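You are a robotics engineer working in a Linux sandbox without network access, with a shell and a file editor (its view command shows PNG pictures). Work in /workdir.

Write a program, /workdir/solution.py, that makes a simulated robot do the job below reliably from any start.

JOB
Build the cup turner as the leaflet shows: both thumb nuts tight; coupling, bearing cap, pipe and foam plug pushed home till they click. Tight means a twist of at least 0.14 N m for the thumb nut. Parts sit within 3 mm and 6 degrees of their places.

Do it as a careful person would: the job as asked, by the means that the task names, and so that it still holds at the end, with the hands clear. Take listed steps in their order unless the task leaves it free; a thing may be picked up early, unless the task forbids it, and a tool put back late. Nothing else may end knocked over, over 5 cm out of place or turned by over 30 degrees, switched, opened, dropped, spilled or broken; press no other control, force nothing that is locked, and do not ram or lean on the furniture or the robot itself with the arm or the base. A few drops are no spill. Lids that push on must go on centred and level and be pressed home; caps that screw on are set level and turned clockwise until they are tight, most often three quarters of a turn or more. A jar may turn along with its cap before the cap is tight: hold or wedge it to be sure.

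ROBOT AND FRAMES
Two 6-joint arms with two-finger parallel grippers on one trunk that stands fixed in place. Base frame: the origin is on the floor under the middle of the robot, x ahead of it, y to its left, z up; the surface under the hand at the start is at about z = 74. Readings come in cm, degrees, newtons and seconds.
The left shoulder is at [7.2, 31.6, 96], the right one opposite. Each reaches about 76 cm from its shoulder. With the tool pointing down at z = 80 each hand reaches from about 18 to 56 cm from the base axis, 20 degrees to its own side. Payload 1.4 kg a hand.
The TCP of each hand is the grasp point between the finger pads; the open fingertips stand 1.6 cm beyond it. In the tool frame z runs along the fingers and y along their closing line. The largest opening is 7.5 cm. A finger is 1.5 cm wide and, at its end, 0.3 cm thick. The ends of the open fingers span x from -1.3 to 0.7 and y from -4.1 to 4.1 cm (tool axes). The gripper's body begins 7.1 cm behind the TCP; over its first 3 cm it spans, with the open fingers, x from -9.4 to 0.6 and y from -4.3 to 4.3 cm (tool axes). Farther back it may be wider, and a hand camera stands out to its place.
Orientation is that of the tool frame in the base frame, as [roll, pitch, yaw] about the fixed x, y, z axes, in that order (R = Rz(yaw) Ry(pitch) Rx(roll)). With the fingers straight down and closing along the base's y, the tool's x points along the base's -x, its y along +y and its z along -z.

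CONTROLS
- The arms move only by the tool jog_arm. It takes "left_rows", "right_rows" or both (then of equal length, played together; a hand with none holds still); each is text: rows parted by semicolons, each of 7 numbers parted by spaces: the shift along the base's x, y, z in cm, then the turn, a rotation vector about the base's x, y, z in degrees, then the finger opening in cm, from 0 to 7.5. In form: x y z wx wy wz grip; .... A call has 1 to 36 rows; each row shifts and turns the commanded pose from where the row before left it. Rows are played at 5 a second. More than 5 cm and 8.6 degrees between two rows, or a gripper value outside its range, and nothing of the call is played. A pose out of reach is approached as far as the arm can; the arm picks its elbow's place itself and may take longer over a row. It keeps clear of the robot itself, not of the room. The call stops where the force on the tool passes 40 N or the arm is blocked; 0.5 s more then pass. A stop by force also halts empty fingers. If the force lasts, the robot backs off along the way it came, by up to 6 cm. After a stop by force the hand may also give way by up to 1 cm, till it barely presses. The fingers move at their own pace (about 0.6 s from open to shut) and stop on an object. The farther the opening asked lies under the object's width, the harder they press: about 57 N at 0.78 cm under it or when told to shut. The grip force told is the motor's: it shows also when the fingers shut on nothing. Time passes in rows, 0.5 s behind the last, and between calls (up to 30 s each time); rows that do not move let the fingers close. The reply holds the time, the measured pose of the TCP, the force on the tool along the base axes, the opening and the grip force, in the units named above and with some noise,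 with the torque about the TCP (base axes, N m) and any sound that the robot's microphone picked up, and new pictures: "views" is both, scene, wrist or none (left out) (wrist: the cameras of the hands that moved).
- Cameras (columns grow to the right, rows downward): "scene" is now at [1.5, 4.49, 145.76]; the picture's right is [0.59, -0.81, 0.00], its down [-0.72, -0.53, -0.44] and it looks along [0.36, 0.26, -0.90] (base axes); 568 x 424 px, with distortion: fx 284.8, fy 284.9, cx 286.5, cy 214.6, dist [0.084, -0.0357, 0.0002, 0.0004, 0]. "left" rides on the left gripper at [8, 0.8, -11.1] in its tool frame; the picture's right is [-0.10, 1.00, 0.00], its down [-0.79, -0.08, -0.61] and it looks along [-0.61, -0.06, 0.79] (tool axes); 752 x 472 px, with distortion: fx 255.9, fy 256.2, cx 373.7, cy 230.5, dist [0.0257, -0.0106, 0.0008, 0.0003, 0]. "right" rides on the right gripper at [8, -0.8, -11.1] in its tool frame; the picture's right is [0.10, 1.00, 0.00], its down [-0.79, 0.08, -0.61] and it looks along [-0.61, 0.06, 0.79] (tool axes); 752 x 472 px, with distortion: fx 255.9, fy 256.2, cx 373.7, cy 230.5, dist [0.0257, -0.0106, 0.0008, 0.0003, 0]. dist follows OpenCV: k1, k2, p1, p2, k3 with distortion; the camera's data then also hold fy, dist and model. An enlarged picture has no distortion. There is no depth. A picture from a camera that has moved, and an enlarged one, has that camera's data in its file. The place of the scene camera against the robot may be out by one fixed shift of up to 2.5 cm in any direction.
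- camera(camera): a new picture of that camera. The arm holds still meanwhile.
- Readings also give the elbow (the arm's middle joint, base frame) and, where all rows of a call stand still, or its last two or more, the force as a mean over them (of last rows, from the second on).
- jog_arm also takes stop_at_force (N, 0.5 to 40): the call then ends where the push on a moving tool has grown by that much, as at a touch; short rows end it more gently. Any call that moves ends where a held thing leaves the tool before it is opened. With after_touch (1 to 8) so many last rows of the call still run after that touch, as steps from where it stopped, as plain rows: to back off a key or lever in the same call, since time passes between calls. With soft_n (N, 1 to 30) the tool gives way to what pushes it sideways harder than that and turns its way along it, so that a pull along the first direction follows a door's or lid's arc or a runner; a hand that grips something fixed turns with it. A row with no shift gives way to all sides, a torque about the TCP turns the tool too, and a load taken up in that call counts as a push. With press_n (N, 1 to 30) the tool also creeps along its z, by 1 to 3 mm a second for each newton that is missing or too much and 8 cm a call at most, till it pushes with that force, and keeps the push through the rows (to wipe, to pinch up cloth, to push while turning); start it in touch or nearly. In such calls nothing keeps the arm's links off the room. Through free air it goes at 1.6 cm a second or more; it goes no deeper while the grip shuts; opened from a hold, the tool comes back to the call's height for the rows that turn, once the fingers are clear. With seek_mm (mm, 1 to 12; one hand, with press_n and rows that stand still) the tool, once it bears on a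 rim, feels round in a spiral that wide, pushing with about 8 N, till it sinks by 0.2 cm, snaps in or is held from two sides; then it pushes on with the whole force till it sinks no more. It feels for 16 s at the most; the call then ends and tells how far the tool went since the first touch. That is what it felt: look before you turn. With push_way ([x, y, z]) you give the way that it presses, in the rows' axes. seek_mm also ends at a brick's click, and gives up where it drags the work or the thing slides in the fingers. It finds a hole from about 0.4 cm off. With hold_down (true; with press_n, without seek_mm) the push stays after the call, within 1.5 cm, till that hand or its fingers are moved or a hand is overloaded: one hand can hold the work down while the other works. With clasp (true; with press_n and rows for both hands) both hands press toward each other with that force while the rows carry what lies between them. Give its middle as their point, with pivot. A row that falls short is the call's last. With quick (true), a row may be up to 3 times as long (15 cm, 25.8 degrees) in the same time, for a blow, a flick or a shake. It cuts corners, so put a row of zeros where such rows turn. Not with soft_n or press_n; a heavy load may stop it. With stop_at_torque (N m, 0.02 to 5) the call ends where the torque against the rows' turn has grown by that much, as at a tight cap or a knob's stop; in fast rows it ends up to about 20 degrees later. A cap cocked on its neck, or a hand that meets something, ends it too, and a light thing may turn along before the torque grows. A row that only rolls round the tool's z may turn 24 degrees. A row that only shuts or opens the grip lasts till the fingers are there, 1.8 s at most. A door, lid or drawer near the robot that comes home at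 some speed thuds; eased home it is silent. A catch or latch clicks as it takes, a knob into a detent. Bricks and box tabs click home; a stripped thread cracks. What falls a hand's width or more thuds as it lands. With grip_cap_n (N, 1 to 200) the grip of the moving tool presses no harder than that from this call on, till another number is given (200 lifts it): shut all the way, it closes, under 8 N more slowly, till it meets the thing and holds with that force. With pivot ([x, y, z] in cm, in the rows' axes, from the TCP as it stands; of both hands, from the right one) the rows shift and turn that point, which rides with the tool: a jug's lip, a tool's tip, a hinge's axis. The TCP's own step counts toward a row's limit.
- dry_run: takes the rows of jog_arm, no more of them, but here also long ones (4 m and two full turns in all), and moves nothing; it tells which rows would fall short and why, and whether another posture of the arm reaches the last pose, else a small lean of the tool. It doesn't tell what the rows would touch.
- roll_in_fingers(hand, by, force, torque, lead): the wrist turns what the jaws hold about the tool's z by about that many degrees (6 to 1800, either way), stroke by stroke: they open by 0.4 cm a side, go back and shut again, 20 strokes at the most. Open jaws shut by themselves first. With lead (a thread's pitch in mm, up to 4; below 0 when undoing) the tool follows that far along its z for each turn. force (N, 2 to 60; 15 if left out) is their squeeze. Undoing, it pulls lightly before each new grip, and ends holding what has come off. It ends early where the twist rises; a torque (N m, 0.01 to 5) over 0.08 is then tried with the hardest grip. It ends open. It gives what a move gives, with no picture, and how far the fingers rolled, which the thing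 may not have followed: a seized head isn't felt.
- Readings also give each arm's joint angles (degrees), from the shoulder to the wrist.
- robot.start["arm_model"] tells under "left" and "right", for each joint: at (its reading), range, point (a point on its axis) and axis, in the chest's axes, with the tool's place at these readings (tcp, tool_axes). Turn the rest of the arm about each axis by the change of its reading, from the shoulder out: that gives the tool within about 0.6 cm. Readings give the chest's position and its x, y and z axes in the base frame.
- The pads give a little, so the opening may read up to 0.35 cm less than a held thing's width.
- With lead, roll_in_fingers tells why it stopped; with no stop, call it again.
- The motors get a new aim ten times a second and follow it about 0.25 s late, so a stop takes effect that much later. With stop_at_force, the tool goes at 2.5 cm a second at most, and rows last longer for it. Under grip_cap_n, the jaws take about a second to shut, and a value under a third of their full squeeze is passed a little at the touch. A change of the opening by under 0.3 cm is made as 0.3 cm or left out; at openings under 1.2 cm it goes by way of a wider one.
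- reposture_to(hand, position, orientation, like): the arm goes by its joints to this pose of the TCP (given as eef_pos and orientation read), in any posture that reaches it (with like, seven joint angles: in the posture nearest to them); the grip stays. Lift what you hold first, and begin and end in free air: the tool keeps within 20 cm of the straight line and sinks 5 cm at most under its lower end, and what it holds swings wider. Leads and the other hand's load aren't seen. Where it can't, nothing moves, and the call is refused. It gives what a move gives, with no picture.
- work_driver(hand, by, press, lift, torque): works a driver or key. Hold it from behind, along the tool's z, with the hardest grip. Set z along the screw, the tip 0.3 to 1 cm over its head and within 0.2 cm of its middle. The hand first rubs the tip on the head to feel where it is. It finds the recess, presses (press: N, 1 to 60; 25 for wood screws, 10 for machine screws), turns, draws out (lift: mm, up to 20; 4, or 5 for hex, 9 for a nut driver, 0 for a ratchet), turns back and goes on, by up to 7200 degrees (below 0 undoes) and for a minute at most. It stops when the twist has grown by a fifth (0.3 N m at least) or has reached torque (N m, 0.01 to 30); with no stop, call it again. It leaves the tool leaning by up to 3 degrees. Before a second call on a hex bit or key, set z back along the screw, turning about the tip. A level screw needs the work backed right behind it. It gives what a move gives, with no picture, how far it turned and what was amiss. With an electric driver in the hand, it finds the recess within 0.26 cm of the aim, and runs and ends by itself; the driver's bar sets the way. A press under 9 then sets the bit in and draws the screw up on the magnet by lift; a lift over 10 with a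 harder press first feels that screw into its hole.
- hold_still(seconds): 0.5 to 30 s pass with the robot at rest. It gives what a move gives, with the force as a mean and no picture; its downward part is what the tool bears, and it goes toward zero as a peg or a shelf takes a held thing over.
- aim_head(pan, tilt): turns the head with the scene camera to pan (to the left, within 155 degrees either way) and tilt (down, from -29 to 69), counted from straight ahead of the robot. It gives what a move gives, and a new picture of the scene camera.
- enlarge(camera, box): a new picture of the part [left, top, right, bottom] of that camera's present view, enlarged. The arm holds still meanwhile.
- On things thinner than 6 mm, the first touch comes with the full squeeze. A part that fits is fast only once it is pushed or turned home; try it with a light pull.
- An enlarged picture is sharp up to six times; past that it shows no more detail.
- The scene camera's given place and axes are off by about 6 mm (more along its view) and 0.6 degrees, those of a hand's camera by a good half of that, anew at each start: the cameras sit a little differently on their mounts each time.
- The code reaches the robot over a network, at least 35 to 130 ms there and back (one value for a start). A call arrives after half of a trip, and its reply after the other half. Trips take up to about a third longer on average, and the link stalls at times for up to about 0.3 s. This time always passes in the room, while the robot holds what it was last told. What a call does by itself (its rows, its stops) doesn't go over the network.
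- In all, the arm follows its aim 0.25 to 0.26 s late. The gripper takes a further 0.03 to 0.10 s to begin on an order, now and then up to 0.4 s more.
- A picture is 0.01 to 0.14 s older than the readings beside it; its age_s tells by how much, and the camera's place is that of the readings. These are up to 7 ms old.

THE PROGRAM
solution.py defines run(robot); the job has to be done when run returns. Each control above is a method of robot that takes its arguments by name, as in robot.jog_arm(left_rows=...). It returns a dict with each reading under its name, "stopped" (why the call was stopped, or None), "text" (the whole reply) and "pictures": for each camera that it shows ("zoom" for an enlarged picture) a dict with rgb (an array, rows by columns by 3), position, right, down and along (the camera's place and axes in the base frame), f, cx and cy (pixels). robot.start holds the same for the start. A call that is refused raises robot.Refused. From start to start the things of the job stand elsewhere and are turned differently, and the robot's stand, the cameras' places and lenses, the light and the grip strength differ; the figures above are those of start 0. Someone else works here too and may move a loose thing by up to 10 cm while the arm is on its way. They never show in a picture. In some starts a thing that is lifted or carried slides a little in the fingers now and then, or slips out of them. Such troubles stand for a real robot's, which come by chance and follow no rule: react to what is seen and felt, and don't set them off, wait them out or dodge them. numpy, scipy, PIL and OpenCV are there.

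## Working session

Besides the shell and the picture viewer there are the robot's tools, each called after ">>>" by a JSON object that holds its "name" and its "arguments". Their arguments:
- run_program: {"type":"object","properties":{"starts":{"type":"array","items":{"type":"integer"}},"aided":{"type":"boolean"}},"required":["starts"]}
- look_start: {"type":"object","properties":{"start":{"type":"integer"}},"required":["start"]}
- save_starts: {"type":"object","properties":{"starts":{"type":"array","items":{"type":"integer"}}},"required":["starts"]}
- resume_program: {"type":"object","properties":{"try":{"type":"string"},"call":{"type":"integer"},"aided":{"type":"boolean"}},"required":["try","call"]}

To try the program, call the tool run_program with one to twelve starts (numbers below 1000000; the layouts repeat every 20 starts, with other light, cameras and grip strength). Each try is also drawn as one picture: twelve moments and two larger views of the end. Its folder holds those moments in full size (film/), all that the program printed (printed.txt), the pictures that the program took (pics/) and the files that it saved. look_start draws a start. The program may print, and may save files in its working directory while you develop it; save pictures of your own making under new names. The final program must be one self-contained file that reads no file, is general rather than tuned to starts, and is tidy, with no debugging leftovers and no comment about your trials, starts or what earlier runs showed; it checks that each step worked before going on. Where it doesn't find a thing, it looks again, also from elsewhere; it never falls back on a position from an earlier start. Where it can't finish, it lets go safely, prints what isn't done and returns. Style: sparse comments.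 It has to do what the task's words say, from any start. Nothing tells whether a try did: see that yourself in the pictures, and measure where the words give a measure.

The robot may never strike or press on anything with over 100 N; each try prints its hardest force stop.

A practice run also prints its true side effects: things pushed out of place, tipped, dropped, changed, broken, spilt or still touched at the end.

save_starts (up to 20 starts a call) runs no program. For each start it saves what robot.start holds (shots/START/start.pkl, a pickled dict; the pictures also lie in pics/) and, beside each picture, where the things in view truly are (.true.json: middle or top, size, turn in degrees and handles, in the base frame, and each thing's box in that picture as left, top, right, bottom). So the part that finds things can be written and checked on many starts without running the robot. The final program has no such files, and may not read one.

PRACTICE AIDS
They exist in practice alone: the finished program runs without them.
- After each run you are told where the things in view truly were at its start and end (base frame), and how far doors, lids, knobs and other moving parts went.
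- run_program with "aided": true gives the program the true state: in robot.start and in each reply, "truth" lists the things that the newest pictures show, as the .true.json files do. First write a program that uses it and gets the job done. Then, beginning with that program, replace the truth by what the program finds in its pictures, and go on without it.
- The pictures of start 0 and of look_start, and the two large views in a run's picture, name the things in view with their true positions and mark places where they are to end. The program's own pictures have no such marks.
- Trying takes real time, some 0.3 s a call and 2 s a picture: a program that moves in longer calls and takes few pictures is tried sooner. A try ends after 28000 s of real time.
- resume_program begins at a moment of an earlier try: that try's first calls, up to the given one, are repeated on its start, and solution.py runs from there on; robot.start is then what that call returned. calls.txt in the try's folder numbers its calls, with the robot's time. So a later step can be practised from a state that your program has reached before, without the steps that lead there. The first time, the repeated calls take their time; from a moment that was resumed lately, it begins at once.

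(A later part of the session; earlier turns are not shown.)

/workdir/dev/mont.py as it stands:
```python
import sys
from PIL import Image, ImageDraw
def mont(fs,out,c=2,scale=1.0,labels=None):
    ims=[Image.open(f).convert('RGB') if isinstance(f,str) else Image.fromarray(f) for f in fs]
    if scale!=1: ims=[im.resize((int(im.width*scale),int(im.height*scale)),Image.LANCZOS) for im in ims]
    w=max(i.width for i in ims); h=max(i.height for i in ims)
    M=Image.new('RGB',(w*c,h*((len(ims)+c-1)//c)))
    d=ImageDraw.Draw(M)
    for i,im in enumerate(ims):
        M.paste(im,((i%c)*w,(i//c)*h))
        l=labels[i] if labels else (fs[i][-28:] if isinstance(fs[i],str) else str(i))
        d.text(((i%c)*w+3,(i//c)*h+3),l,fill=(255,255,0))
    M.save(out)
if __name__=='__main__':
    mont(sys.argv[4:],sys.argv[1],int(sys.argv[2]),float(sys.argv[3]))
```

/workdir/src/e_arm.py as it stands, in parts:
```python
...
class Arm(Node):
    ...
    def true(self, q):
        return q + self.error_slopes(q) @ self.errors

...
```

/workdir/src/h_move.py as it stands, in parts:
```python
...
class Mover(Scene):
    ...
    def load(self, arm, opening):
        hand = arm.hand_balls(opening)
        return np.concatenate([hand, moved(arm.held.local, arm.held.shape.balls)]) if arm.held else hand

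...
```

>>> {"name": "resume_program", "arguments": {"try": "048_start29", "call": 618, "aided": true}}

```text
start 29: the program ran to its end; ended at 1609 s after 54 calls; force stops 0; side effects: none; picture: runs/050_start29/film.png
truly, at the start (base frame, cm): turner base middle [39.4, 25.4, 75.0], turned -79.0 degrees; motor upright middle [36.2, 64.4, 81.0], turned -88.0 degrees; pipe upright middle [36.4, 57.4, 80.0], turned -88.0 degrees; drip tray middle [25.9, -4.9, 76.7], turned -92.0 degrees; geared motor middle [36.8, 49.3, 79.0], turned 97.0 degrees; clamp bar middle [19.3, 64.8, 76.4], turned -170.0 degrees; bearing bush middle [35.7, -13.6, 77.6], turned 176.0 degrees; thumb nut middle [25.3, 65.3, 76.4], turned 6.0 degrees; thumb nut middle [34.3, 43.5, 75.1], turned 2.0 degrees; shaft coupling middle [35.9, -6.6, 77.1], turned 89.0 degrees; bearing cap middle [46.4, 57.7, 74.6], turned -143.0 degrees; banded pipe middle [43.9, -5.3, 76.8], turned 176.0 degrees; green foam plug middle [36.1, 1.6, 78.6], turned -92.0 degrees; motor parts board middle [30.5, 56.2, 75.4], turned -88.0 degrees; pipe parts board middle [34.4, -5.1, 75.0], turned -92.0 degrees; purple t-shirt middle [35.1, -44.0, 76.8], its own corners (two of the hem, then the upper outer ends) [[33.3, -50.3, 74.2], [42.0, -47.4, 74.2], [44.7, -44.4, 74.1], [26.9, -48.4, 74.1]], the middle of its top edge [37.2, -34.0, 74.2], 20% lying open
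truly, at the end (base frame, cm): turner base middle [39.4, 25.5, 75.0], turned -79.0 degrees; motor upright middle [37.1, 36.7, 81.3], turned -79.0 degrees; pipe upright middle [39.3, 26.0, 80.3], turned -79.0 degrees; drip tray middle [41.1, 17.1, 76.6], turned -79.0 degrees; geared motor middle [37.3, 36.0, 83.6], turned 22.0 degrees; clamp bar middle [37.1, 36.8, 86.6], turned 101.0 degrees; bearing bush middle [39.3, 25.9, 83.6], turned -169.0 degrees; thumb nut middle [33.5, 36.1, 87.8], turned -61.0 degrees; thumb nut middle [40.8, 37.4, 87.8], turned 158.0 degrees; shaft coupling middle [37.8, 33.4, 83.6], turned 71.0 degrees; bearing cap middle [39.3, 26.0, 85.8], turned -79.0 degrees; banded pipe middle [43.9, -5.3, 76.8], turned -168.0 degrees; green foam plug middle [36.1, 1.6, 78.7], turned 1.0 degrees; cup turner leaflet middle [63.3, 31.4, 87.3], turned -79.0 degrees; pipe parts board middle [34.4, -5.1, 75.0], turned -92.0 degrees; motor parts board middle [30.5, 56.2, 75.4], turned -88.0 degrees
shut 28 
wide 19 snap
done 314s real, cpu 14
```

```bash
cd /workdir; grep -v " pic" runs/050_start29/log.txt | tail -22 | cut -c1-200; python dev/mont.py /tmp/m.png 2 0.95 runs/050_start29/p0.png runs/050_start29/shut8.png runs/050_start29/shut19.png runs/050_start29/shut28.png runs/050_start29/wide8.png runs/050_start29/wide19.png
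```

```text
[640 0s] resumed [ -6.05  17.72 -33.56  26.61 -14.94 -23.89]
[643 1545s]     jog_arm right hand out of reach, approached as far as the arm can: row 1 (row 1: the arm can't take that pose from this posture; short by 0.7 cm and 3.0 degrees)
[644 1545s]       again False (base leaflet B1 PU motor bush tray cap bar)
[644 1545s]       again True (B1 bar base bush leaflet tray)
[645 1545s] touch left 3.42 [ 0.3  -0.23 -0.92] [-0.94  0.09 -0.33]
[649 1564s] shut 0 -0.31 [-0.6 -0.8  0.4] (-0.03 0.02 -0.03) None  (((39.30 26.00 85.90) -79.00 2 (85.10 86.80)))
[650 1565s] shut 4 -0.28 [-0.7 -0.1  2.9] (0.04 -0.01 0.02) None  (((39.20 26.10 85.90) -79.00 2 (85.10 86.80)))
[651 1567s] shut 8 -0.22 [1.6 0.6 5.2] (0.00 -0.03 0.01) None  (((39.20 26.10 85.90) -79.00 2 (85.10 86.70)))
[653 1569s] shut 12 -0.15 [ 2.1 -0.3 11.2] (0.04 -0.01 -0.03) None  (((39.20 26.00 85.90) -79.00 2 (85.10 86.70)))
[654 1571s] shut 16 -0.05 [ 1.3  0.3 12.8] (-0.05 -0.01 0.01) None  (((39.30 25.90 85.90) -79.00 6 (85.10 86.70)))
[655 1573s] shut 19 0.01 [-1.2 -0.9 16.3] (-0.02 -0.06 0.02) None  (((39.30 25.90 85.90) -79.00 7 (85.10 86.70)))
[657 1575s] shut 22 0.07 [-0.5 -1.1 19.5] (0.03 -0.08 0.03) None  (((39.30 25.90 85.90) -79.00 7 (85.10 86.60)))
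[658 1576s] shut 25 0.25 [ 0.7 -0.9 21.8] (-0.05 -0.07 0.03) None  (((39.30 25.90 85.90) -79.00 7 (85.10 86.60)))
[659 1578s] shut 28 0.51 [ 0.5 -0.9 25. ] (-0.03 -0.07 0.03) None  (((39.30 25.90 85.90) -79.00 7 (85.10 86.60)))
[664 1585s] touch left 3.80 [ 0.07 -0.39 -0.92] [-0.2  0.9 -0.4]
[668 1593s] wide 0 -0.19 [-1.1  0.4  1.5] (0.02 0.02 0.00) None  (((39.30 26.00 85.90) -79.00 0 (85.20 86.60)))
[669 1595s] wide 4 -0.16 [3.4 0.7 4.4] (0.03 0.04 -0.03) None  (((39.30 26.00 85.90) -79.00 0 (85.20 86.60)))
[670 1596s] wide 8 -0.12 [-0.1  1.3  8.8] (0.02 -0.02 -0.01) None  (((39.30 26.00 85.90) -79.00 0 (85.20 86.60)))
[672 1599s] wide 12 -0.03 [ 1.9 -0.5 14. ] (0.04 0.03 -0.01) None  (((39.30 26.00 85.90) -79.00 1 (85.20 86.60)))
[673 1600s] wide 16 -0.00 [ 0.  -0.3 15.1] (-0.06 -0.13 0.02) None  (((39.30 26.00 85.90) -79.00 1 (85.20 86.60)))
[674 1602s]     jog_arm heard: snap
[674 1602s] wide 19 0.14 [-1.3  0.  18.5] (0.03 -0.07 -0.01) None snap (((39.30 26.00 85.80) -79.00 0 (85.10 86.50)))
```

View /tmp/m.png

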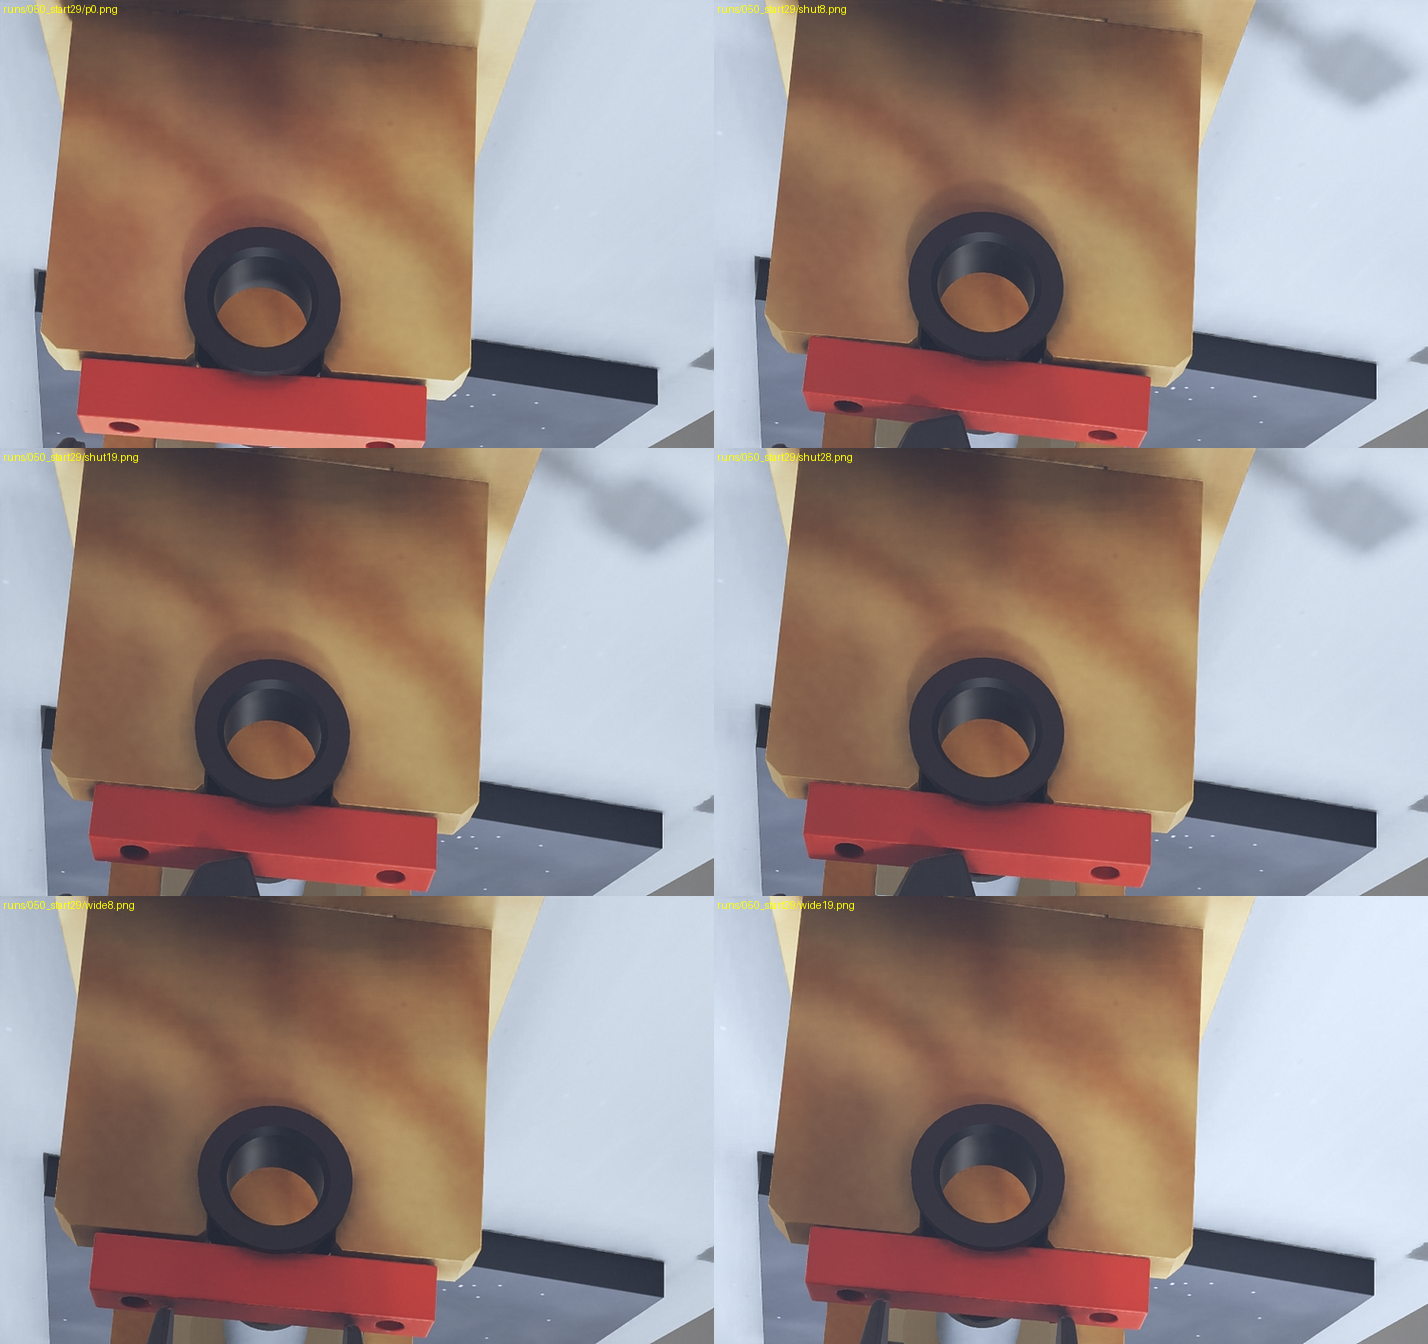

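```bash
cd /workdir
sed -n 40,330p src/j_hand.py
```

```text
    def seat(self, thing):
        """The pose that a part is to have, and the direction in which it goes there."""
        seat = SEATS[thing.name]
        host = self.things[seat.host].T
        if thing.name == 'pipe':
            host = pose(host[:3, 3], between(host[:3, 0], self.things['bush'].T[:3, 3] - host[:3, 3]) @ host[:3, :3])
        return host @ pose(seat.at), host[:3, :3] @ seat.way

    def way_out(self, thing):
        """The shift that frees a part from where it is."""
        return -self.seat(thing)[1] * (SEATS[thing.name].gates[0] + 2) if thing.fitted else 4 * Z

    def picks(self, arm, thing, shift=(0, 0, 0)):
        """The grips with which an arm holds a part, or can pick it up where it is or that far off."""
        if isinstance(thing.parent, Arm):
            return [Grip(inv(thing.local), arm.width)] * (thing is arm.held)
        twins, room = thing.shape.twins, self.room(arm, (thing, self.other(arm)))
        station = Station(arm, thing.shape.grips, shifted(thing.T, shift) @ twins, self.way_out(thing), room, MARGINS)
        return [grip._replace(T=twins[t] @ grip.T, cost=grip.cost + self.whim * self.belief.random.random())
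                for t, grip in station.offers()]

    @contextlib.contextmanager
    def foreseen(self, thing):
        """Pictures the parts that come before this one as fitted."""
        parts = [self.things[name] for name in itertools.takewhile(thing.name.__ne__, SEATS)]
        saved = [(part.parent, part.local, part.known) for part in parts]
        for part in parts:
            part.parent, part.local, part.known = self.things[SEATS[part.name].host], pose(SEATS[part.name].at), True
        try:
            yield
        finally:
            for part, state in zip(parts, saved):
                part.parent, part.local, part.known = state

    def handy(self, thing, shift=(0, 0, 0)):
        """Whether a part, where it is or that far off, can be picked up when its turn comes."""
        with self.foreseen(thing):
            return any(len(self.picks(arm, thing, shift)) > 1 for arm in self.arms)

    def target(self, arm, thing, grips):
        (T, way), seat, room = self.seat(thing), SEATS[thing.name], self.room(arm, (thing, self.other(arm)))
        push = 16 * way if seat.force else None
        return Station(arm, grips, T @ thing.shape.twins, -way * (seat.gates[0] + 2), room, (0.45,), push)

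    def free_spots(self, thing):
        """Points on the table or a board with room for the thing."""
        size, found = thing.shape.mesh.radius + 1.5, []
        places = [b for board in self.boards() if board.kit for name, at in board.kit[0].items()
                  for b in carried(self.things[name].shape.blocks, board.T @ board.kit[1] @ pose(at))]
        for support in [self.table] + self.boards():
            spots = np.insert(PLAN[::8, ::8].reshape(-1, 2), 2, self.top_of(support) + 0.5, 1)
            free = Solids(self.clutter((thing, support)) + places).distances(spots).min(0) > size + 1
            if support is self.table:
                free &= spots[:, 0] > self.front() + size + 2
            else:
                free &= (np.abs(apply(inv(support.T), spots)) < support.shape.mesh.corners.max(0) - size)[:, :2].all(1)
            found += list(spots[free & (spots[:, 0] > 24)] - 0.5 * Z)
        return found

    def shelf(self, thing, fitters):
        """An outlet of places where a part may be put down, each with the cost of going on from there."""
        def remoteness(spot):
            return sum(max(norm((spot - a.shoulder)[:2]) - 44, 0) for a in self.arms) + abs(spot[0] - 36) / 4

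        def outlet(arm, _, grips):
            station = Station(arm, grips, (places[:, None] @ shape.twins).reshape(-1, 4, 4), 4 * Z, rooms[arm], (0.45,))
            station.rough += np.repeat(onward, len(shape.twins))
            return station

        shape, spots = thing.shape, []
        for spot in sorted(self.free_spots(thing), key=remoteness):
            if len(spots) < 6 and all(norm(spot - other) > 5 for other in spots):
                spots.append(spot)
        yaws = about(2, np.arange(0, 180 if len(shape.twins) == 2 else 1, 30))
        places = np.reshape([shifted(yaw @ shape.stands[0], spot) for spot in spots for yaw in yaws], (-1, 4, 4))
        rooms = {arm: self.room(arm, (thing, self.other(arm))) for arm in self.arms}
        onward = np.full(len(places), 25.0)
        with self.foreseen(thing):
            for arm in fitters:
                target = self.target(arm, thing, shape.grips)
                wanted = [grip for _, grip in target.offers()]
                stations = [Station(arm, wanted, T @ shape.twins, 4 * Z, target.room, MARGINS) for T in places]
                onward = np.minimum(onward, [station.cheapest()[2].cost for station in stations])
        return outlet

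    def way(self, thing, picks, outlet, arms):
        """The cheapest way to bring a part to an outlet with one of the arms, straight or from hand to hand."""
        ways = []
        for arm in arms:
            station = outlet(arm, thing, picks[arm])
            g, t, grip = station.cheapest()
            if g is not None:
                ways.append(Way(grip.cost, arm, picks[arm][g], None, station.places[t], grip.opening))
        if all(way.cost > 18 for way in ways):
            rooms = {arm: self.room(arm, (thing, self.other(arm))) for arm in self.arms}
            for taker, giver in zip(arms, map(self.other, arms)):
                takes = [grip for _, grip in outlet(taker, thing, thing.shape.grips).offers()] if picks[giver] else []
                found = meeting(thing.shape, giver, picks[giver], taker, takes, rooms, self.table.T[2, 3])
                if found.T is not None:
                    ways.append(Way(found.cost + 3, giver, found.given, found))
        say('ways', thing.name, outlet.__name__, [len(p) for p in picks.values()], [(w.cost, w.arm.side, bool(w.meeting)) for w in ways])
        return min(ways, key=lambda way: way.cost, default=None)

    def sweep(self, thing, way, length):
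        """The arm, its first pose and its opening for pushing a part that far along the table, if there is room."""
        own, floor = Solids(carried(thing.shape.blocks, thing.T)), self.top_of(thing.parent) + 0.35
        fork = min(0.5 * np.ptp(thing.corners() @ np.cross(Z, way)), 4)
        rooms = {arm: self.room(arm, (thing, self.other(arm))) for arm in self.arms}
        shifts = np.array([k * (length + 0.7) * way + h * Z for k in np.linspace(0, 1, 5) for h in (0, 4)])
        for opening, side, lean, flip, arm in itertools.product((fork, 0), (0, -12, 12), (0, -15, 15, -30, 30, -45, 45),
                                                                HALF_TURN, self.arms):
            R = rot(heading(way) * Z) @ rot(side * X) @ rot((180 + lean) * Y)
            hand, T = arm.hand_balls(opening), pose(thing.middle(), R) @ flip @ pose(-TIP * Z)
            T[2, 3] += floor - moved(T, hand[hand[:, 2] > 0])[:, 2].min()
            while own.clearance(moved(T, hand)) < 0.6:
                T = shifted(T, -0.2 * way)
            poses = shifted(np.tile(T, (len(shifts), 1, 1)), shifts)
            if arm.ease(poses).min() > 4 and all(self.clearance(arm, rooms[arm], q, hand) > 0.25
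                                                 for q in arm.readings_for(poses)):
                return arm, T, opening

    def sweeps(self, thing):
        """Pushes that keep a part on what it lies on; first those that are sure to bring it within grip."""
        support, axis = thing.parent, thing.T[:3, 2]
        clutter, body = Solids(self.clutter((thing, support))), moved(thing.T, thing.shape.balls)
        ways = about(2, heading(support.T[:3, 0]) + 15 * self.belief.random.permutation(24))[:, :3, 0]
        least, rolls = min(clutter.clearance(body) - 0.15, 0.3), 'nut' in thing.name and abs(axis[2]) < 0.3
        for (sure, length), way in itertools.product(((1, 4), (1, 7), (1, 10), (0, 3)), ways):
            goal = thing.middle() + length * way
            if (self.under(thing, goal, 1.5 * (support is not self.table)) == [support]
                    and goal[0] > min(self.front() + 2, thing.middle()[0]) and (not rolls or abs(way @ axis) > 0.8)
                    and all(clutter.clearance(moved(pose(k * way), body)) > least for k in range(1, length + 1))
                    and (not sure or self.handy(thing, length * way))):
                found = self.sweep(thing, way, length)
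                if found:
                    yield *found, length * way


class Handler(Planner):
    def leave(self, arm):
        """Backs out of a tight place."""
        shift, arm.exit = arm.exit, None
        if shift is not None:
            self.slide(arm, shifted(arm.T, shift), 0.8)

    def take(self, arm, thing, grip):
        """Closes the fingers on a thing."""
        self.travel(arm, thing.T @ grip.T @ BACK_OFF, grip.opening)
        self.expect(thing, self.picture(arm.side))
        arm.exit = -4.5 * arm.T[:3, 2]
        self.slide(arm, thing.T @ grip.T @ pose((0, 0, -1.5)))
        point = (thing.T @ grip.T)[:3, 3]
        self.expect(thing, self.picture(arm.side, np.clip(thing.corners(), point - 6, point + 6), 2.0), 0.1)
        self.slide(arm, thing.T @ grip.T @ pose((0, 0, -0.3)), 0.5)
        if thing.name == 'base':
            self.settle(arm, thing.T @ grip.T @ pose((0, 0, -0.6)), 0.13)
            self.feed(arm, thing.T @ grip.T, -3 * Z)
        else:
            self.settle(arm, thing.T @ grip.T, 0.13)
        soft = thing.name == 'foam plug'
        self.fingers(arm, (grip.width - 1.2) * soft, grip_cap_n=200)
        if soft:
            self.jog({arm: [arm.aim] * 5})
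        say('gripped', thing.name, grip.width, arm.opening, gap(thing.T @ grip.T, arm.T))
        if not grip.width - 0.7 - soft < arm.opening < grip.width + 0.3:
            thing.doubtful = True
            raise Trouble(f'the fingers missed the {thing.name}')
        self.attach(thing, arm, (1, 0, 1, 0, 1, 0), (0.04, 0.04, 0.04, 0.7, 0.7, 0.7))
        pads = thing.local @ grip.T
        thing.local = pose(pads[:3, 3] * (1, 0, 1), between(pads[:3, 1], Y) @ pads[:3, :3]) @ inv(grip.T)
        arm.held, arm.width, arm.hold, arm.exit, thing.fitted = thing, grip.width, arm.opening, None, False
        if soft:
            squash = np.diag([1, arm.opening / grip.width, 1])
            thing.item = Item(thing.shape.mesh, thing, pose(R=grip.T[:3, :3] @ squash @ grip.T[:3, :3].T))

    def let_go(self, arm, opening):
        with contextlib.suppress(Trouble):
            self.shake(arm, arm.q[None], 3)
        self.fingers(arm, opening, grip_cap_n=200)
        thing, arm.held, arm.exit = arm.held, None, -4.5 * arm.T[:3, 2]
        thing.item = Item(thing.shape.mesh, thing)

    def check_hold(self, arm, *others):
        """Looks how the part sits in the fingers, and tells whether it has stayed as it was."""
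        thing, before = arm.held, arm.held.local
        if arm.opening < arm.hold - 0.6:
            raise Trouble(f'the {thing.name} has slipped out')
        pic = self.picture(arm.side)
        self.refit(thing, pic)
        for other in others:
            self.expect(other, pic, 0.05)
        slip = gap(before, thing.local)
        say('hold', slip, arm.opening - arm.hold)
        return norm(slip[:3]) < 0.5 and norm(slip[3:]) < 8

    def feed(self, arm, T, force):
        """Creeps to the pose T, and pushes there with that force."""
        path = arm.line(T, max(0.2, norm(gap(arm.T, T)[:3]) / 16))
        lead = arm.give(path[-1], arm.T[:3, 3], force)
        self.shake(arm, np.concatenate([path, path[-1] + np.outer((0.35, 0.7, 1), lead)]), 4)

    def pick_up(self, arm, thing, grip):
        self.park(self.other(arm))
        shift = self.way_out(thing)
        lay = thing.parent, thing.T
        self.take(arm, thing, grip)
        start = arm.T
        self.shake(arm, arm.line(shifted(start, 1.2 * unit(shift)), 0.6), 3)
        say('lifted', arm.force, gap(start, arm.T))
        if arm.force @ unit(shift) < -5.5 and not self.whim % 2:
            self.slide(arm, start, 0.6)
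            self.let_go(arm, grip.opening)
            self.deposit(thing, *lay, spread(0.2, 2), arm)
            raise Trouble(f'the {thing.name} does not come free')
        self.slide(arm, shifted(start, shift), 0.7)

    def hand_over(self, giver, thing, found):
        taker = self.other(giver)
        self.park(taker)
        self.travel(giver, found.T @ found.given.T)
        if self.check_hold(giver):
            self.take(taker, thing, found.taken)
            giver.held, giver.exit = None, -4.5 * giver.T[:3, 2]
            self.fingers(giver, giver.width + 0.8)
            self.leave(giver)
            self.park(giver)

    def put_down(self, arm, thing, T, opening):
        support = self.under(thing, T[:3, 3], 0)[0]
        local = inv(support.T) @ T

        def above(height):
            return shifted(support.T @ local, height * Z) @ inv(thing.local)

        self.travel(arm, above(4))
        self.check_hold(arm)
        arm.exit = 4 * Z
        self.slide(arm, above(0.8), 0.7)
        self.feed(arm, above(-0.25), -2 * Z)
        self.let_go(arm, opening)
        self.deposit(thing, support, support.T @ local, (0.3, 0.3, 0.04, 0.5, 0.5, 3), arm)
        self.leave(arm)
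        self.expect(thing, self.picture(arm.side))

    def nudge(self, thing):
        """Pushes a part that no grip gets at to a place where one does."""
        found = not isinstance(thing.parent, Arm) and not thing.fitted and next(self.sweeps(thing), None)
        if not found:
            raise Trouble(f'no grip is found for the {thing.name}')
        arm, T, opening, shift = found
        say('nudge', thing.name, arm.side, shift, T[:3, 2], opening)
        local = inv(thing.T) @ T
        self.park(self.other(arm))
        self.travel(arm, shifted(T, 4 * Z), opening)
        self.expect(thing, self.picture(arm.side))
        arm.exit = 4 * Z
        self.slide(arm, shifted(thing.T @ local, 0.8 * Z), 0.7)
        self.settle(arm, thing.T @ local, 0.15)
        self.slide(arm, shifted(thing.T @ local, shift + 0.7 * unit(shift)), 0.5)
        self.slide(arm, shifted(arm.T, -unit(shift)), 0.5)
        self.deposit(thing, thing.parent, shifted(thing.T, shift), (0.8, 0.8, 0.1, 1, 1, 10), arm)
        thing.doubtful = True
        self.leave(arm)

    def locate(self, thing):
        if not self.confirm(thing):
            self.search([thing], thing.middle() if thing.parent else None)
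        if not thing.known:
            raise Trouble(f'the {thing.name} is not found')

    def advance(self, thing, picks, fitters, way=None):
        """Takes the next step of a way; without one, the part is laid down or pushed for a new grip."""
        way = way or any(picks.values()) and self.way(thing, picks, self.shelf(thing, fitters), self.arms)
        if not way:
            self.nudge(thing)
        elif way.arm.held is not thing:
            self.pick_up(way.arm, thing, way.pick)
        elif way.meeting:
            self.hand_over(way.arm, thing, way.meeting)
        else:
            self.put_down(way.arm, thing, way.place, way.opening)

    def make_way(self, thing):
        """Moves a loose part aside if the work would shut it in."""
        for _ in range(8):
            if not isinstance(thing.parent, Arm) and thing.known and self.handy(thing):
                return
            if thing.known and not thing.doubtful:
                self.advance(thing, {arm: self.picks(arm, thing) for arm in self.arms}, self.arms)
            self.locate(thing)
```

```bash
cd /workdir; sed -n 243,284p src/hh_find.py; sed -n 329,358p src/hh_find.py; sed -n 1,58p src/c_parts.py; sed -n 1,33p src/f_scene.py
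```

```text
    def rivals(self, thing, pic, point, earlier):
        """The ways in which the thing may lie, each with its merit over all pictures so far."""
        shape, rivals = thing.shape, []
        for merit, find in earlier:
            lie = pose((0, 0, find.T[2, 3] - self.top_of(find.support)), find.T[:3, :3])
            rivals += [(merit + f.merit, f) for f in self.trials(thing, pic, self.guesses(thing, pic, point, [lie]))[:1]]
        if not earlier:
            lies = [shape.lies, shape.leans] if thing.name in SEATS else [shape.lies]
            for find in self.trials(thing, pic, [g for ways in lies for g in self.guesses(thing, pic, point, ways)]):
                if find.likeness > 0.65 and all(shape.apart(find.T, f.T) > 12 for _, f in rivals):
                    rivals.append((find.merit, find))
        return sorted(rivals, key=lambda rival: -rival[0])[:4]

    def inspect(self, thing):
        """Settles from close by how a loose thing lies; forgets it if it is not there."""
        shape, point = thing.shape, apply(thing.T, thing.shape.painted.mean(0))
        axis = thing.T[:3, 0 if thing.name in HOLDERS else 2] * (1, 1, 0)
        sights, rivals, best = [], [], None
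        thing.doubtful = False
        while len(sights) < 2:
            thing.known = True
            camera, sight = self.look_at(thing, 21 + shape.mesh.radius, 45, axis, sights)
            sights.append(sight)
            thing.known = False
            wide = self.picture(camera)
            self.register(wide)
            near = [p for p in self.anchors(thing, wide, point) if norm(np.cross(p - point, sight)) < 2.5]
            aim = near[0] if near and shape.colour != 'grey' else point
            pic = self.zoom(camera, thing, aim)
            spy('inspect', self, thing, pic, aim)
            rivals = self.rivals(thing, pic, aim, rivals)
            say('    inspect', thing.name, sight, [(m, f.likeness, nm(f.support), int(angle(f.T[:3, 2], Z)), int(shape.slant(f.T))) for m, f in rivals])
            if rivals:
                merit, best = rivals[0]
                others = [m for m, f in rivals[1:] if thing.name != 'bearing cap' or shape.apart(f.T, best.T) < 160]
                if best.likeness > 0.9 and max(others, default=0) < 0.7 * merit:
                    break
        if rivals and best.likeness > 0.76:
            self.adopt(thing, best)
            if thing.name == 'bearing cap':
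                self.read_holes(thing)

    def confirm(self, thing):
        """Whether a thing that was found from afar is really there."""
        if thing.known and thing.doubtful:
            try:
                self.inspect(thing)
            except Trouble:
                thing.known = True
        return thing.known

    def search(self, things, near=None, views=15):
        """Looks from one place after another till the things are found."""
        spurned = []
        for count, camera in enumerate(itertools.islice(self.outlooks(near), views)):
            say('outlook', count, camera, [nm(t) for t in things if not t.known])
            self.scan(camera, things, near, near is not None or count > 3, spurned)
            for thing in things:
                if thing.known and not self.confirm(thing) and count % 5 < 4:
                    spurned.append((thing.shape, thing.T[:3, 3]))
            if all(thing.known for thing in things):
                break

    def survey(self):
        """Finds the base, the boards and what stands on them, and takes note of the small parts that lie about."""
        things = list(self.things.values())
        self.scan('scene', things[:1])
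        self.search([thing for thing in things if thing.name in HOLDERS or thing.name not in SEATS])
        for camera in itertools.islice(self.outlooks(None), 3):
            self.scan(camera, things)
            if all(thing.known for thing in things):
                break


# ---------------------------------------------------------------- the parts, each with x along the pipe and z up

LEVEL = pose(R=[[0, 0, 1], [1, 0, 0], [0, 1, 0]])
HALF_TURN = about(2, [0, 180])
ANY_ROLL = about(0, np.arange(0, 360, 15))
Grip = namedtuple('Grip', 'T width cost opening', defaults=[0, None])


def grips(point, closing, width, depths=(0.5,), cost=0.0):
    """Tool poses all round a closing line; depths tell how far beyond the TCP that line lies."""
    start = pose(point, between(Y, closing))
    return [Grip(start @ T @ flip @ pose((0, 0, -depth)), width, cost + 0.6 * k)
            for T in about(1, np.arange(0, 360, 15)) for flip in HALF_TURN for k, depth in enumerate(depths)]


def rest(up, height):
    return pose((0, 0, height), between(up, Z))


class Shape:
    """twins: turns that change nothing. rests: the ways it can lie. top: the height at which others may lie on it."""

    def __init__(self, mesh, blocks, rests, holds=(), twins=(SAME,), colour='grey', painted=None, top=0):
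        self.mesh, self.blocks, self.rests, self.colour, self.top = mesh, blocks, rests, colour, top
        self.grips, self.twins = list(holds), np.array(twins)
        self.balls = balls(mesh.surface(max(1.0, mesh.radius / 4)), 0.0)
        self.painted = mesh.corners if painted is None else painted
        self.blob = np.sqrt(np.prod(np.sort(np.ptp(self.painted, axis=0))[1:])) / 2
        self.level = apply(rests[0], self.painted.mean(0))[2] + 1.5 * (not top)
        self.sunk = apply(rests[0], mesh.corners)[:, 2].min() < -1
        self.stands = [T for T in rests if abs(apply(T, mesh.corners)[:, 2].min()) < 0.2]
        self.lies = self.distinct([yaw @ T for T in rests for yaw in about(2, np.arange(0, 360, 10))], 8)

    def apart(self, A, B):
        """The least angle between the poses A and B, of which there may be many."""
        traces = np.einsum('...ij,kij->...k', np.asarray(B)[..., :3, :3], (A @ self.twins)[:, :3, :3])
        return np.arccos(min((traces.max() - 1) / 2, 1)) / RAD

    def slant(self, T):
        """How far a pose leans from the nearest way to lie."""
        return angle((T @ self.twins)[:, None, 2, :3], np.array(self.rests)[:, 2, :3]).min()

    def distinct(self, poses, degrees):
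        kept = poses[:1]
        for T in poses[1:]:
            if self.apart(T, [U for U in kept if abs(U[2, 3] - T[2, 3]) < 0.3] or [T @ turn(99 * (X + Y + Z))]) > degrees:
                kept.append(T)
        return kept

    def leans(self):
        """Ways to lie aslant, as on the edge of a board."""
        slants = [turn(a * axis) for axis in (X, Y) for a in (-18, 18, -40, 40)[:2 + 2 * (self.mesh.radius < 2)]]
        poses = [yaw @ slant @ T for T in self.rests[:3] for slant in slants for yaw in about(2, np.arange(0, 360, 15))]
        return [pose((0, 0, -apply(pose(R=T[:3, :3]), self.mesh.corners)[:, 2].min()), T[:3, :3])
                for T in self.distinct([pose(R=T[:3, :3]) for T in poses], 12)]


# ---------------------------------------------------------------- the scene, and looking at it

class Thing(Node):
    def __init__(self, name, shape):
        super().__init__()
        self.name, self.shape, self.item = name, shape, Item(shape.mesh, self)
        self.known = self.doubtful = self.fitted = False
        self.kit = None

    def corners(self):
        return apply(self.T, self.shape.mesh.corners)

    def middle(self):
        return apply(self.T, self.shape.mesh.middle)

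    def placed(self):
        return self.known and (not isinstance(self.parent, Thing) or self.parent.placed())

    def play(self, lost=False):
        """How far it may have given way since it was last seen."""
        if isinstance(self.parent, Arm):
            return np.array([0.3, 0.03, 0.3, 1, 6, 1])
        if self.fitted:
            return np.array([0.08, 0.03, 0.05, 0.3, 2.5, 0.3]) if 'upright' in self.name else spread(0.1, 1.5)
        if 'board' in self.name:
            return np.array([1, 1, 0, 0, 0, 2]) * lost
        return np.array([0.3, 0.3, 0.03, 0.3, 0.3, 12 / self.shape.mesh.radius])


class Scene:
    def __init__(self, robot):
```

```bash
cd /workdir; cat src/i_plan.py; grep -n "twins" src/*.py | grep -v "^src/i_plan\|^src/c_parts" | cut -c1-170; python - <<'E'
import json,glob
for s in range(20):
    seen={}
    for f in glob.glob(f'shots/{s}/**/*.true.json',recursive=True):
        for t in json.load(open(f))['things']:
            if t['tilt'] not in (0,90) and t['name'] in ('clamp bar','drip tray','thumb nut'): seen[t['name']+str(t['centre'])]=t['tilt']
    if seen: print(s,seen)
E
```

```text
# ---------------------------------------------------------------- choosing grips

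class Station:
    """Where an arm may grip a thing that stands at one of the places, and that comes or leaves by the shift way."""

    def __init__(self, arm, grips, places, way, room, margins, push=None):
        self.arm, self.grips, self.places, self.room = arm, grips, places, room
        self.way, self.margins = way, margins
        self.poses = self.places @ np.array([grip.T for grip in self.grips]).reshape(-1, 1, 4, 4)
        self.rough = np.full(self.poses.shape[:2], np.inf)
        down = self.poses[..., 2, 2] < 0.3
        poses = self.poses[down]
        ease = np.min([arm.ease(P) for P in (poses, shifted(poses, way), poses @ BACK_OFF)], 0)
        cost = (angle(poses[:, :3, 2], -Z) / 35) ** 2 + 14 / np.maximum(ease, 1)
        if push is not None:
            cost += np.abs(arm.give(arm.readings_for(poses), poses[:, :3, 3], push)).max(1) / 4
        self.rough[down] = np.where(ease > 3.5, cost, np.inf)

    def check(self, g, t):
        """The added cost of a tight place, and the opening that fits there."""
        arm, P = self.arm, self.poses[g, t]
        poses = np.array([P, P @ pose((0, 0, -1.5)), P @ BACK_OFF, shifted(P, self.way / 2), shifted(P, self.way)])
        for k, margin in enumerate(self.margins):
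            opening = min(self.grips[g].width + 2 * margin, WIDEST)
            hand, least = arm.hand_balls(opening), np.inf
            for T in poses:
                least = min(least, self.room.clearance(moved(T, hand), 1.5))
                if least < 0.1:
                    break
            else:
                least = min(least, self.room.clearance(arm.link_balls(arm.inverse(P)), 2.5) - 1,
                            *(TRUNK.clearance(moved(T, hand)) for T in arm.forward(arm.readings_for(poses[::2]))))
            if least >= 0.1:
                return 0.45 / (least + 0.1) + 0.8 * k, opening
        return np.inf, None

    def serve(self, g):
        """The best place for one grip, and the grip with its cost and opening there."""
        place, grip = None, self.grips[g]._replace(cost=np.inf)
        for t in np.argsort(self.rough[g])[:12]:
            cost = self.grips[g].cost + self.rough[g, t]
            if cost + 0.3 >= grip.cost:
                break
            extra, opening = self.check(g, t)
            if cost + extra < grip.cost:
                place, grip = t, grip._replace(cost=cost + extra, opening=opening)
        return place, grip

    def offers(self):
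        return [(place, grip) for place, grip in map(self.serve, range(len(self.grips))) if place is not None]

    def cheapest(self):
        """The number of the cheapest grip with its place and its data there, if any grip serves."""
        found = None, None, Grip(None, None, np.inf)
        bounds = [grip.cost + rough.min(initial=np.inf) + 0.3 for grip, rough in zip(self.grips, self.rough)]
        for g in np.argsort(bounds):
            if bounds[g] >= found[2].cost:
                break
            found = min(found, (g, *self.serve(g)), key=lambda entry: entry[2].cost)
        return found


Meeting = namedtuple('Meeting', 'cost given taken T')
SPINS = np.array([pose(R=R) for R in Rotation.random(3000, random_state=0).as_matrix()])
VENUES = np.array(list(itertools.product((32, 39, 46), (-10, 0, 10, 20), (13, 18, 24))))


def hand_gap(giver, given, taker, taken):
    """The least distance between two hands while one takes a thing over from the other."""
    held, hand, least = giver.outline(given.width + 0.8), taker.hand_balls(taken.opening), np.inf
    for back, away in ((0, 0), (1.5, 0), (4.5, 0), (0, 1.5), (0, 4.5)):
        least = min(least, held.clearance(moved(pose(away * Z) @ inv(given.T) @ taken.T @ pose(-back * Z), hand), 1))
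        if least < 0.15:
            break
    return least


def venue(hands, level):
    """The cost and pose of a thing at which two hands, each given as arm, grip and room, can hold it together."""
    cost = sum((angle(SPINS[:, :3, :3] @ grip.T[:3, 2], (0.3, 0.65 * arm.sign, -0.7)) / 45) ** 2 for arm, grip, _ in hands)
    spins = np.argsort(cost)[:200]
    poses = shifted(np.repeat(SPINS[spins, None], len(VENUES), 1), VENUES + level * Z).reshape(-1, 4, 4)
    cost = (cost[spins, None] + VENUES[:, 2] / 6 + np.abs(VENUES[:, 0] - 40) / 10).ravel()
    for arm, grip, _ in hands:
        ease = np.minimum(arm.ease(poses @ grip.T), arm.ease(poses @ grip.T @ BACK_OFF))
        cost += np.where(ease > 6, 14 / np.maximum(ease, 1), np.inf)
    for k in np.argsort(cost)[:min(np.isfinite(cost).sum(), 60)]:
        gaps = []
        for (arm, grip, room), (other, opposite, _) in (hands, hands[::-1]):
            T, links = poses[k] @ grip.T @ pose(-2 * Z), Solids(other.link_blocks(other.inverse(poses[k] @ opposite.T)))
            rows = np.concatenate([moved(T, arm.hand_balls(grip.width + 1)), arm.link_balls(arm.inverse(T))])
            gaps += [room.clearance(rows), links.clearance(rows), TRUNK.clearance(moved(T, arm.body_balls))]
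        if min(gaps) > 2.5:
            return cost[k], poses[k]
    return np.inf, None


def meeting(shape, giver, picks, taker, takes, rooms, level):
    """The cheapest way to pass a thing from a hand with one of the picks to a hand with one of the takes."""
    takes = [grip._replace(T=twin @ grip.T, opening=min(grip.width + 1.3, WIDEST)) for grip in takes for twin in shape.twins]
    best, tried = Meeting(np.inf, None, None, None), 0
    if not picks or not takes:
        return best
    spreads = angle(np.array([grip.T[:3, 2] for grip in picks])[:, None], np.array([grip.T[:3, 2] for grip in takes]))
    costs = np.add.outer([grip.cost for grip in picks], [grip.cost for grip in takes]) + ((spreads - 105) / 60) ** 2
    costs[spreads < 55] = np.inf
    for i, j in zip(*np.unravel_index(np.argsort(costs, axis=None)[:6000], costs.shape)):
        if costs[i, j] + 5 >= best.cost or tried > 40:
            break
        least = hand_gap(giver, picks[i], taker, takes[j])
        if least >= 0.15 and costs[i, j] + 0.6 / least + 4.4 < best.cost:
            tried += 1
            cost, T = venue([(giver, picks[i], rooms[giver]), (taker, takes[j], rooms[taker])], level)
            best = min(best, Meeting(costs[i, j] + 0.6 / least + cost, picks[i], takes[j], T), key=lambda m: m.cost)
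    return best
src/j_hand.py:56:        twins, room = thing.shape.twins, self.room(arm, (thing, self.other(arm)))
src/j_hand.py:57:        station = Station(arm, thing.shape.grips, shifted(thing.T, shift) @ twins, self.way_out(thing), room, MARGINS)
src/j_hand.py:58:        return [grip._replace(T=twins[t] @ grip.T, cost=grip.cost + self.whim * self.belief.random.random())
src/j_hand.py:82:        return Station(arm, grips, T @ thing.shape.twins, -way * (seat.gates[0] + 2), room, (0.45,), push)
src/j_hand.py:105:            station = Station(arm, grips, (places[:, None] @ shape.twins).reshape(-1, 4, 4), 4 * Z, rooms[arm], (0.45,))
src/j_hand.py:106:            station.rough += np.repeat(onward, len(shape.twins))
src/j_hand.py:113:        yaws = about(2, np.arange(0, 180 if len(shape.twins) == 2 else 1, 30))
src/j_hand.py:121:                stations = [Station(arm, wanted, T @ shape.twins, 4 * Z, target.room, MARGINS) for T in places]Traceback (most recent call last):
  File "<stdin>", line 6, in <module>
KeyError: 'tilt'
```

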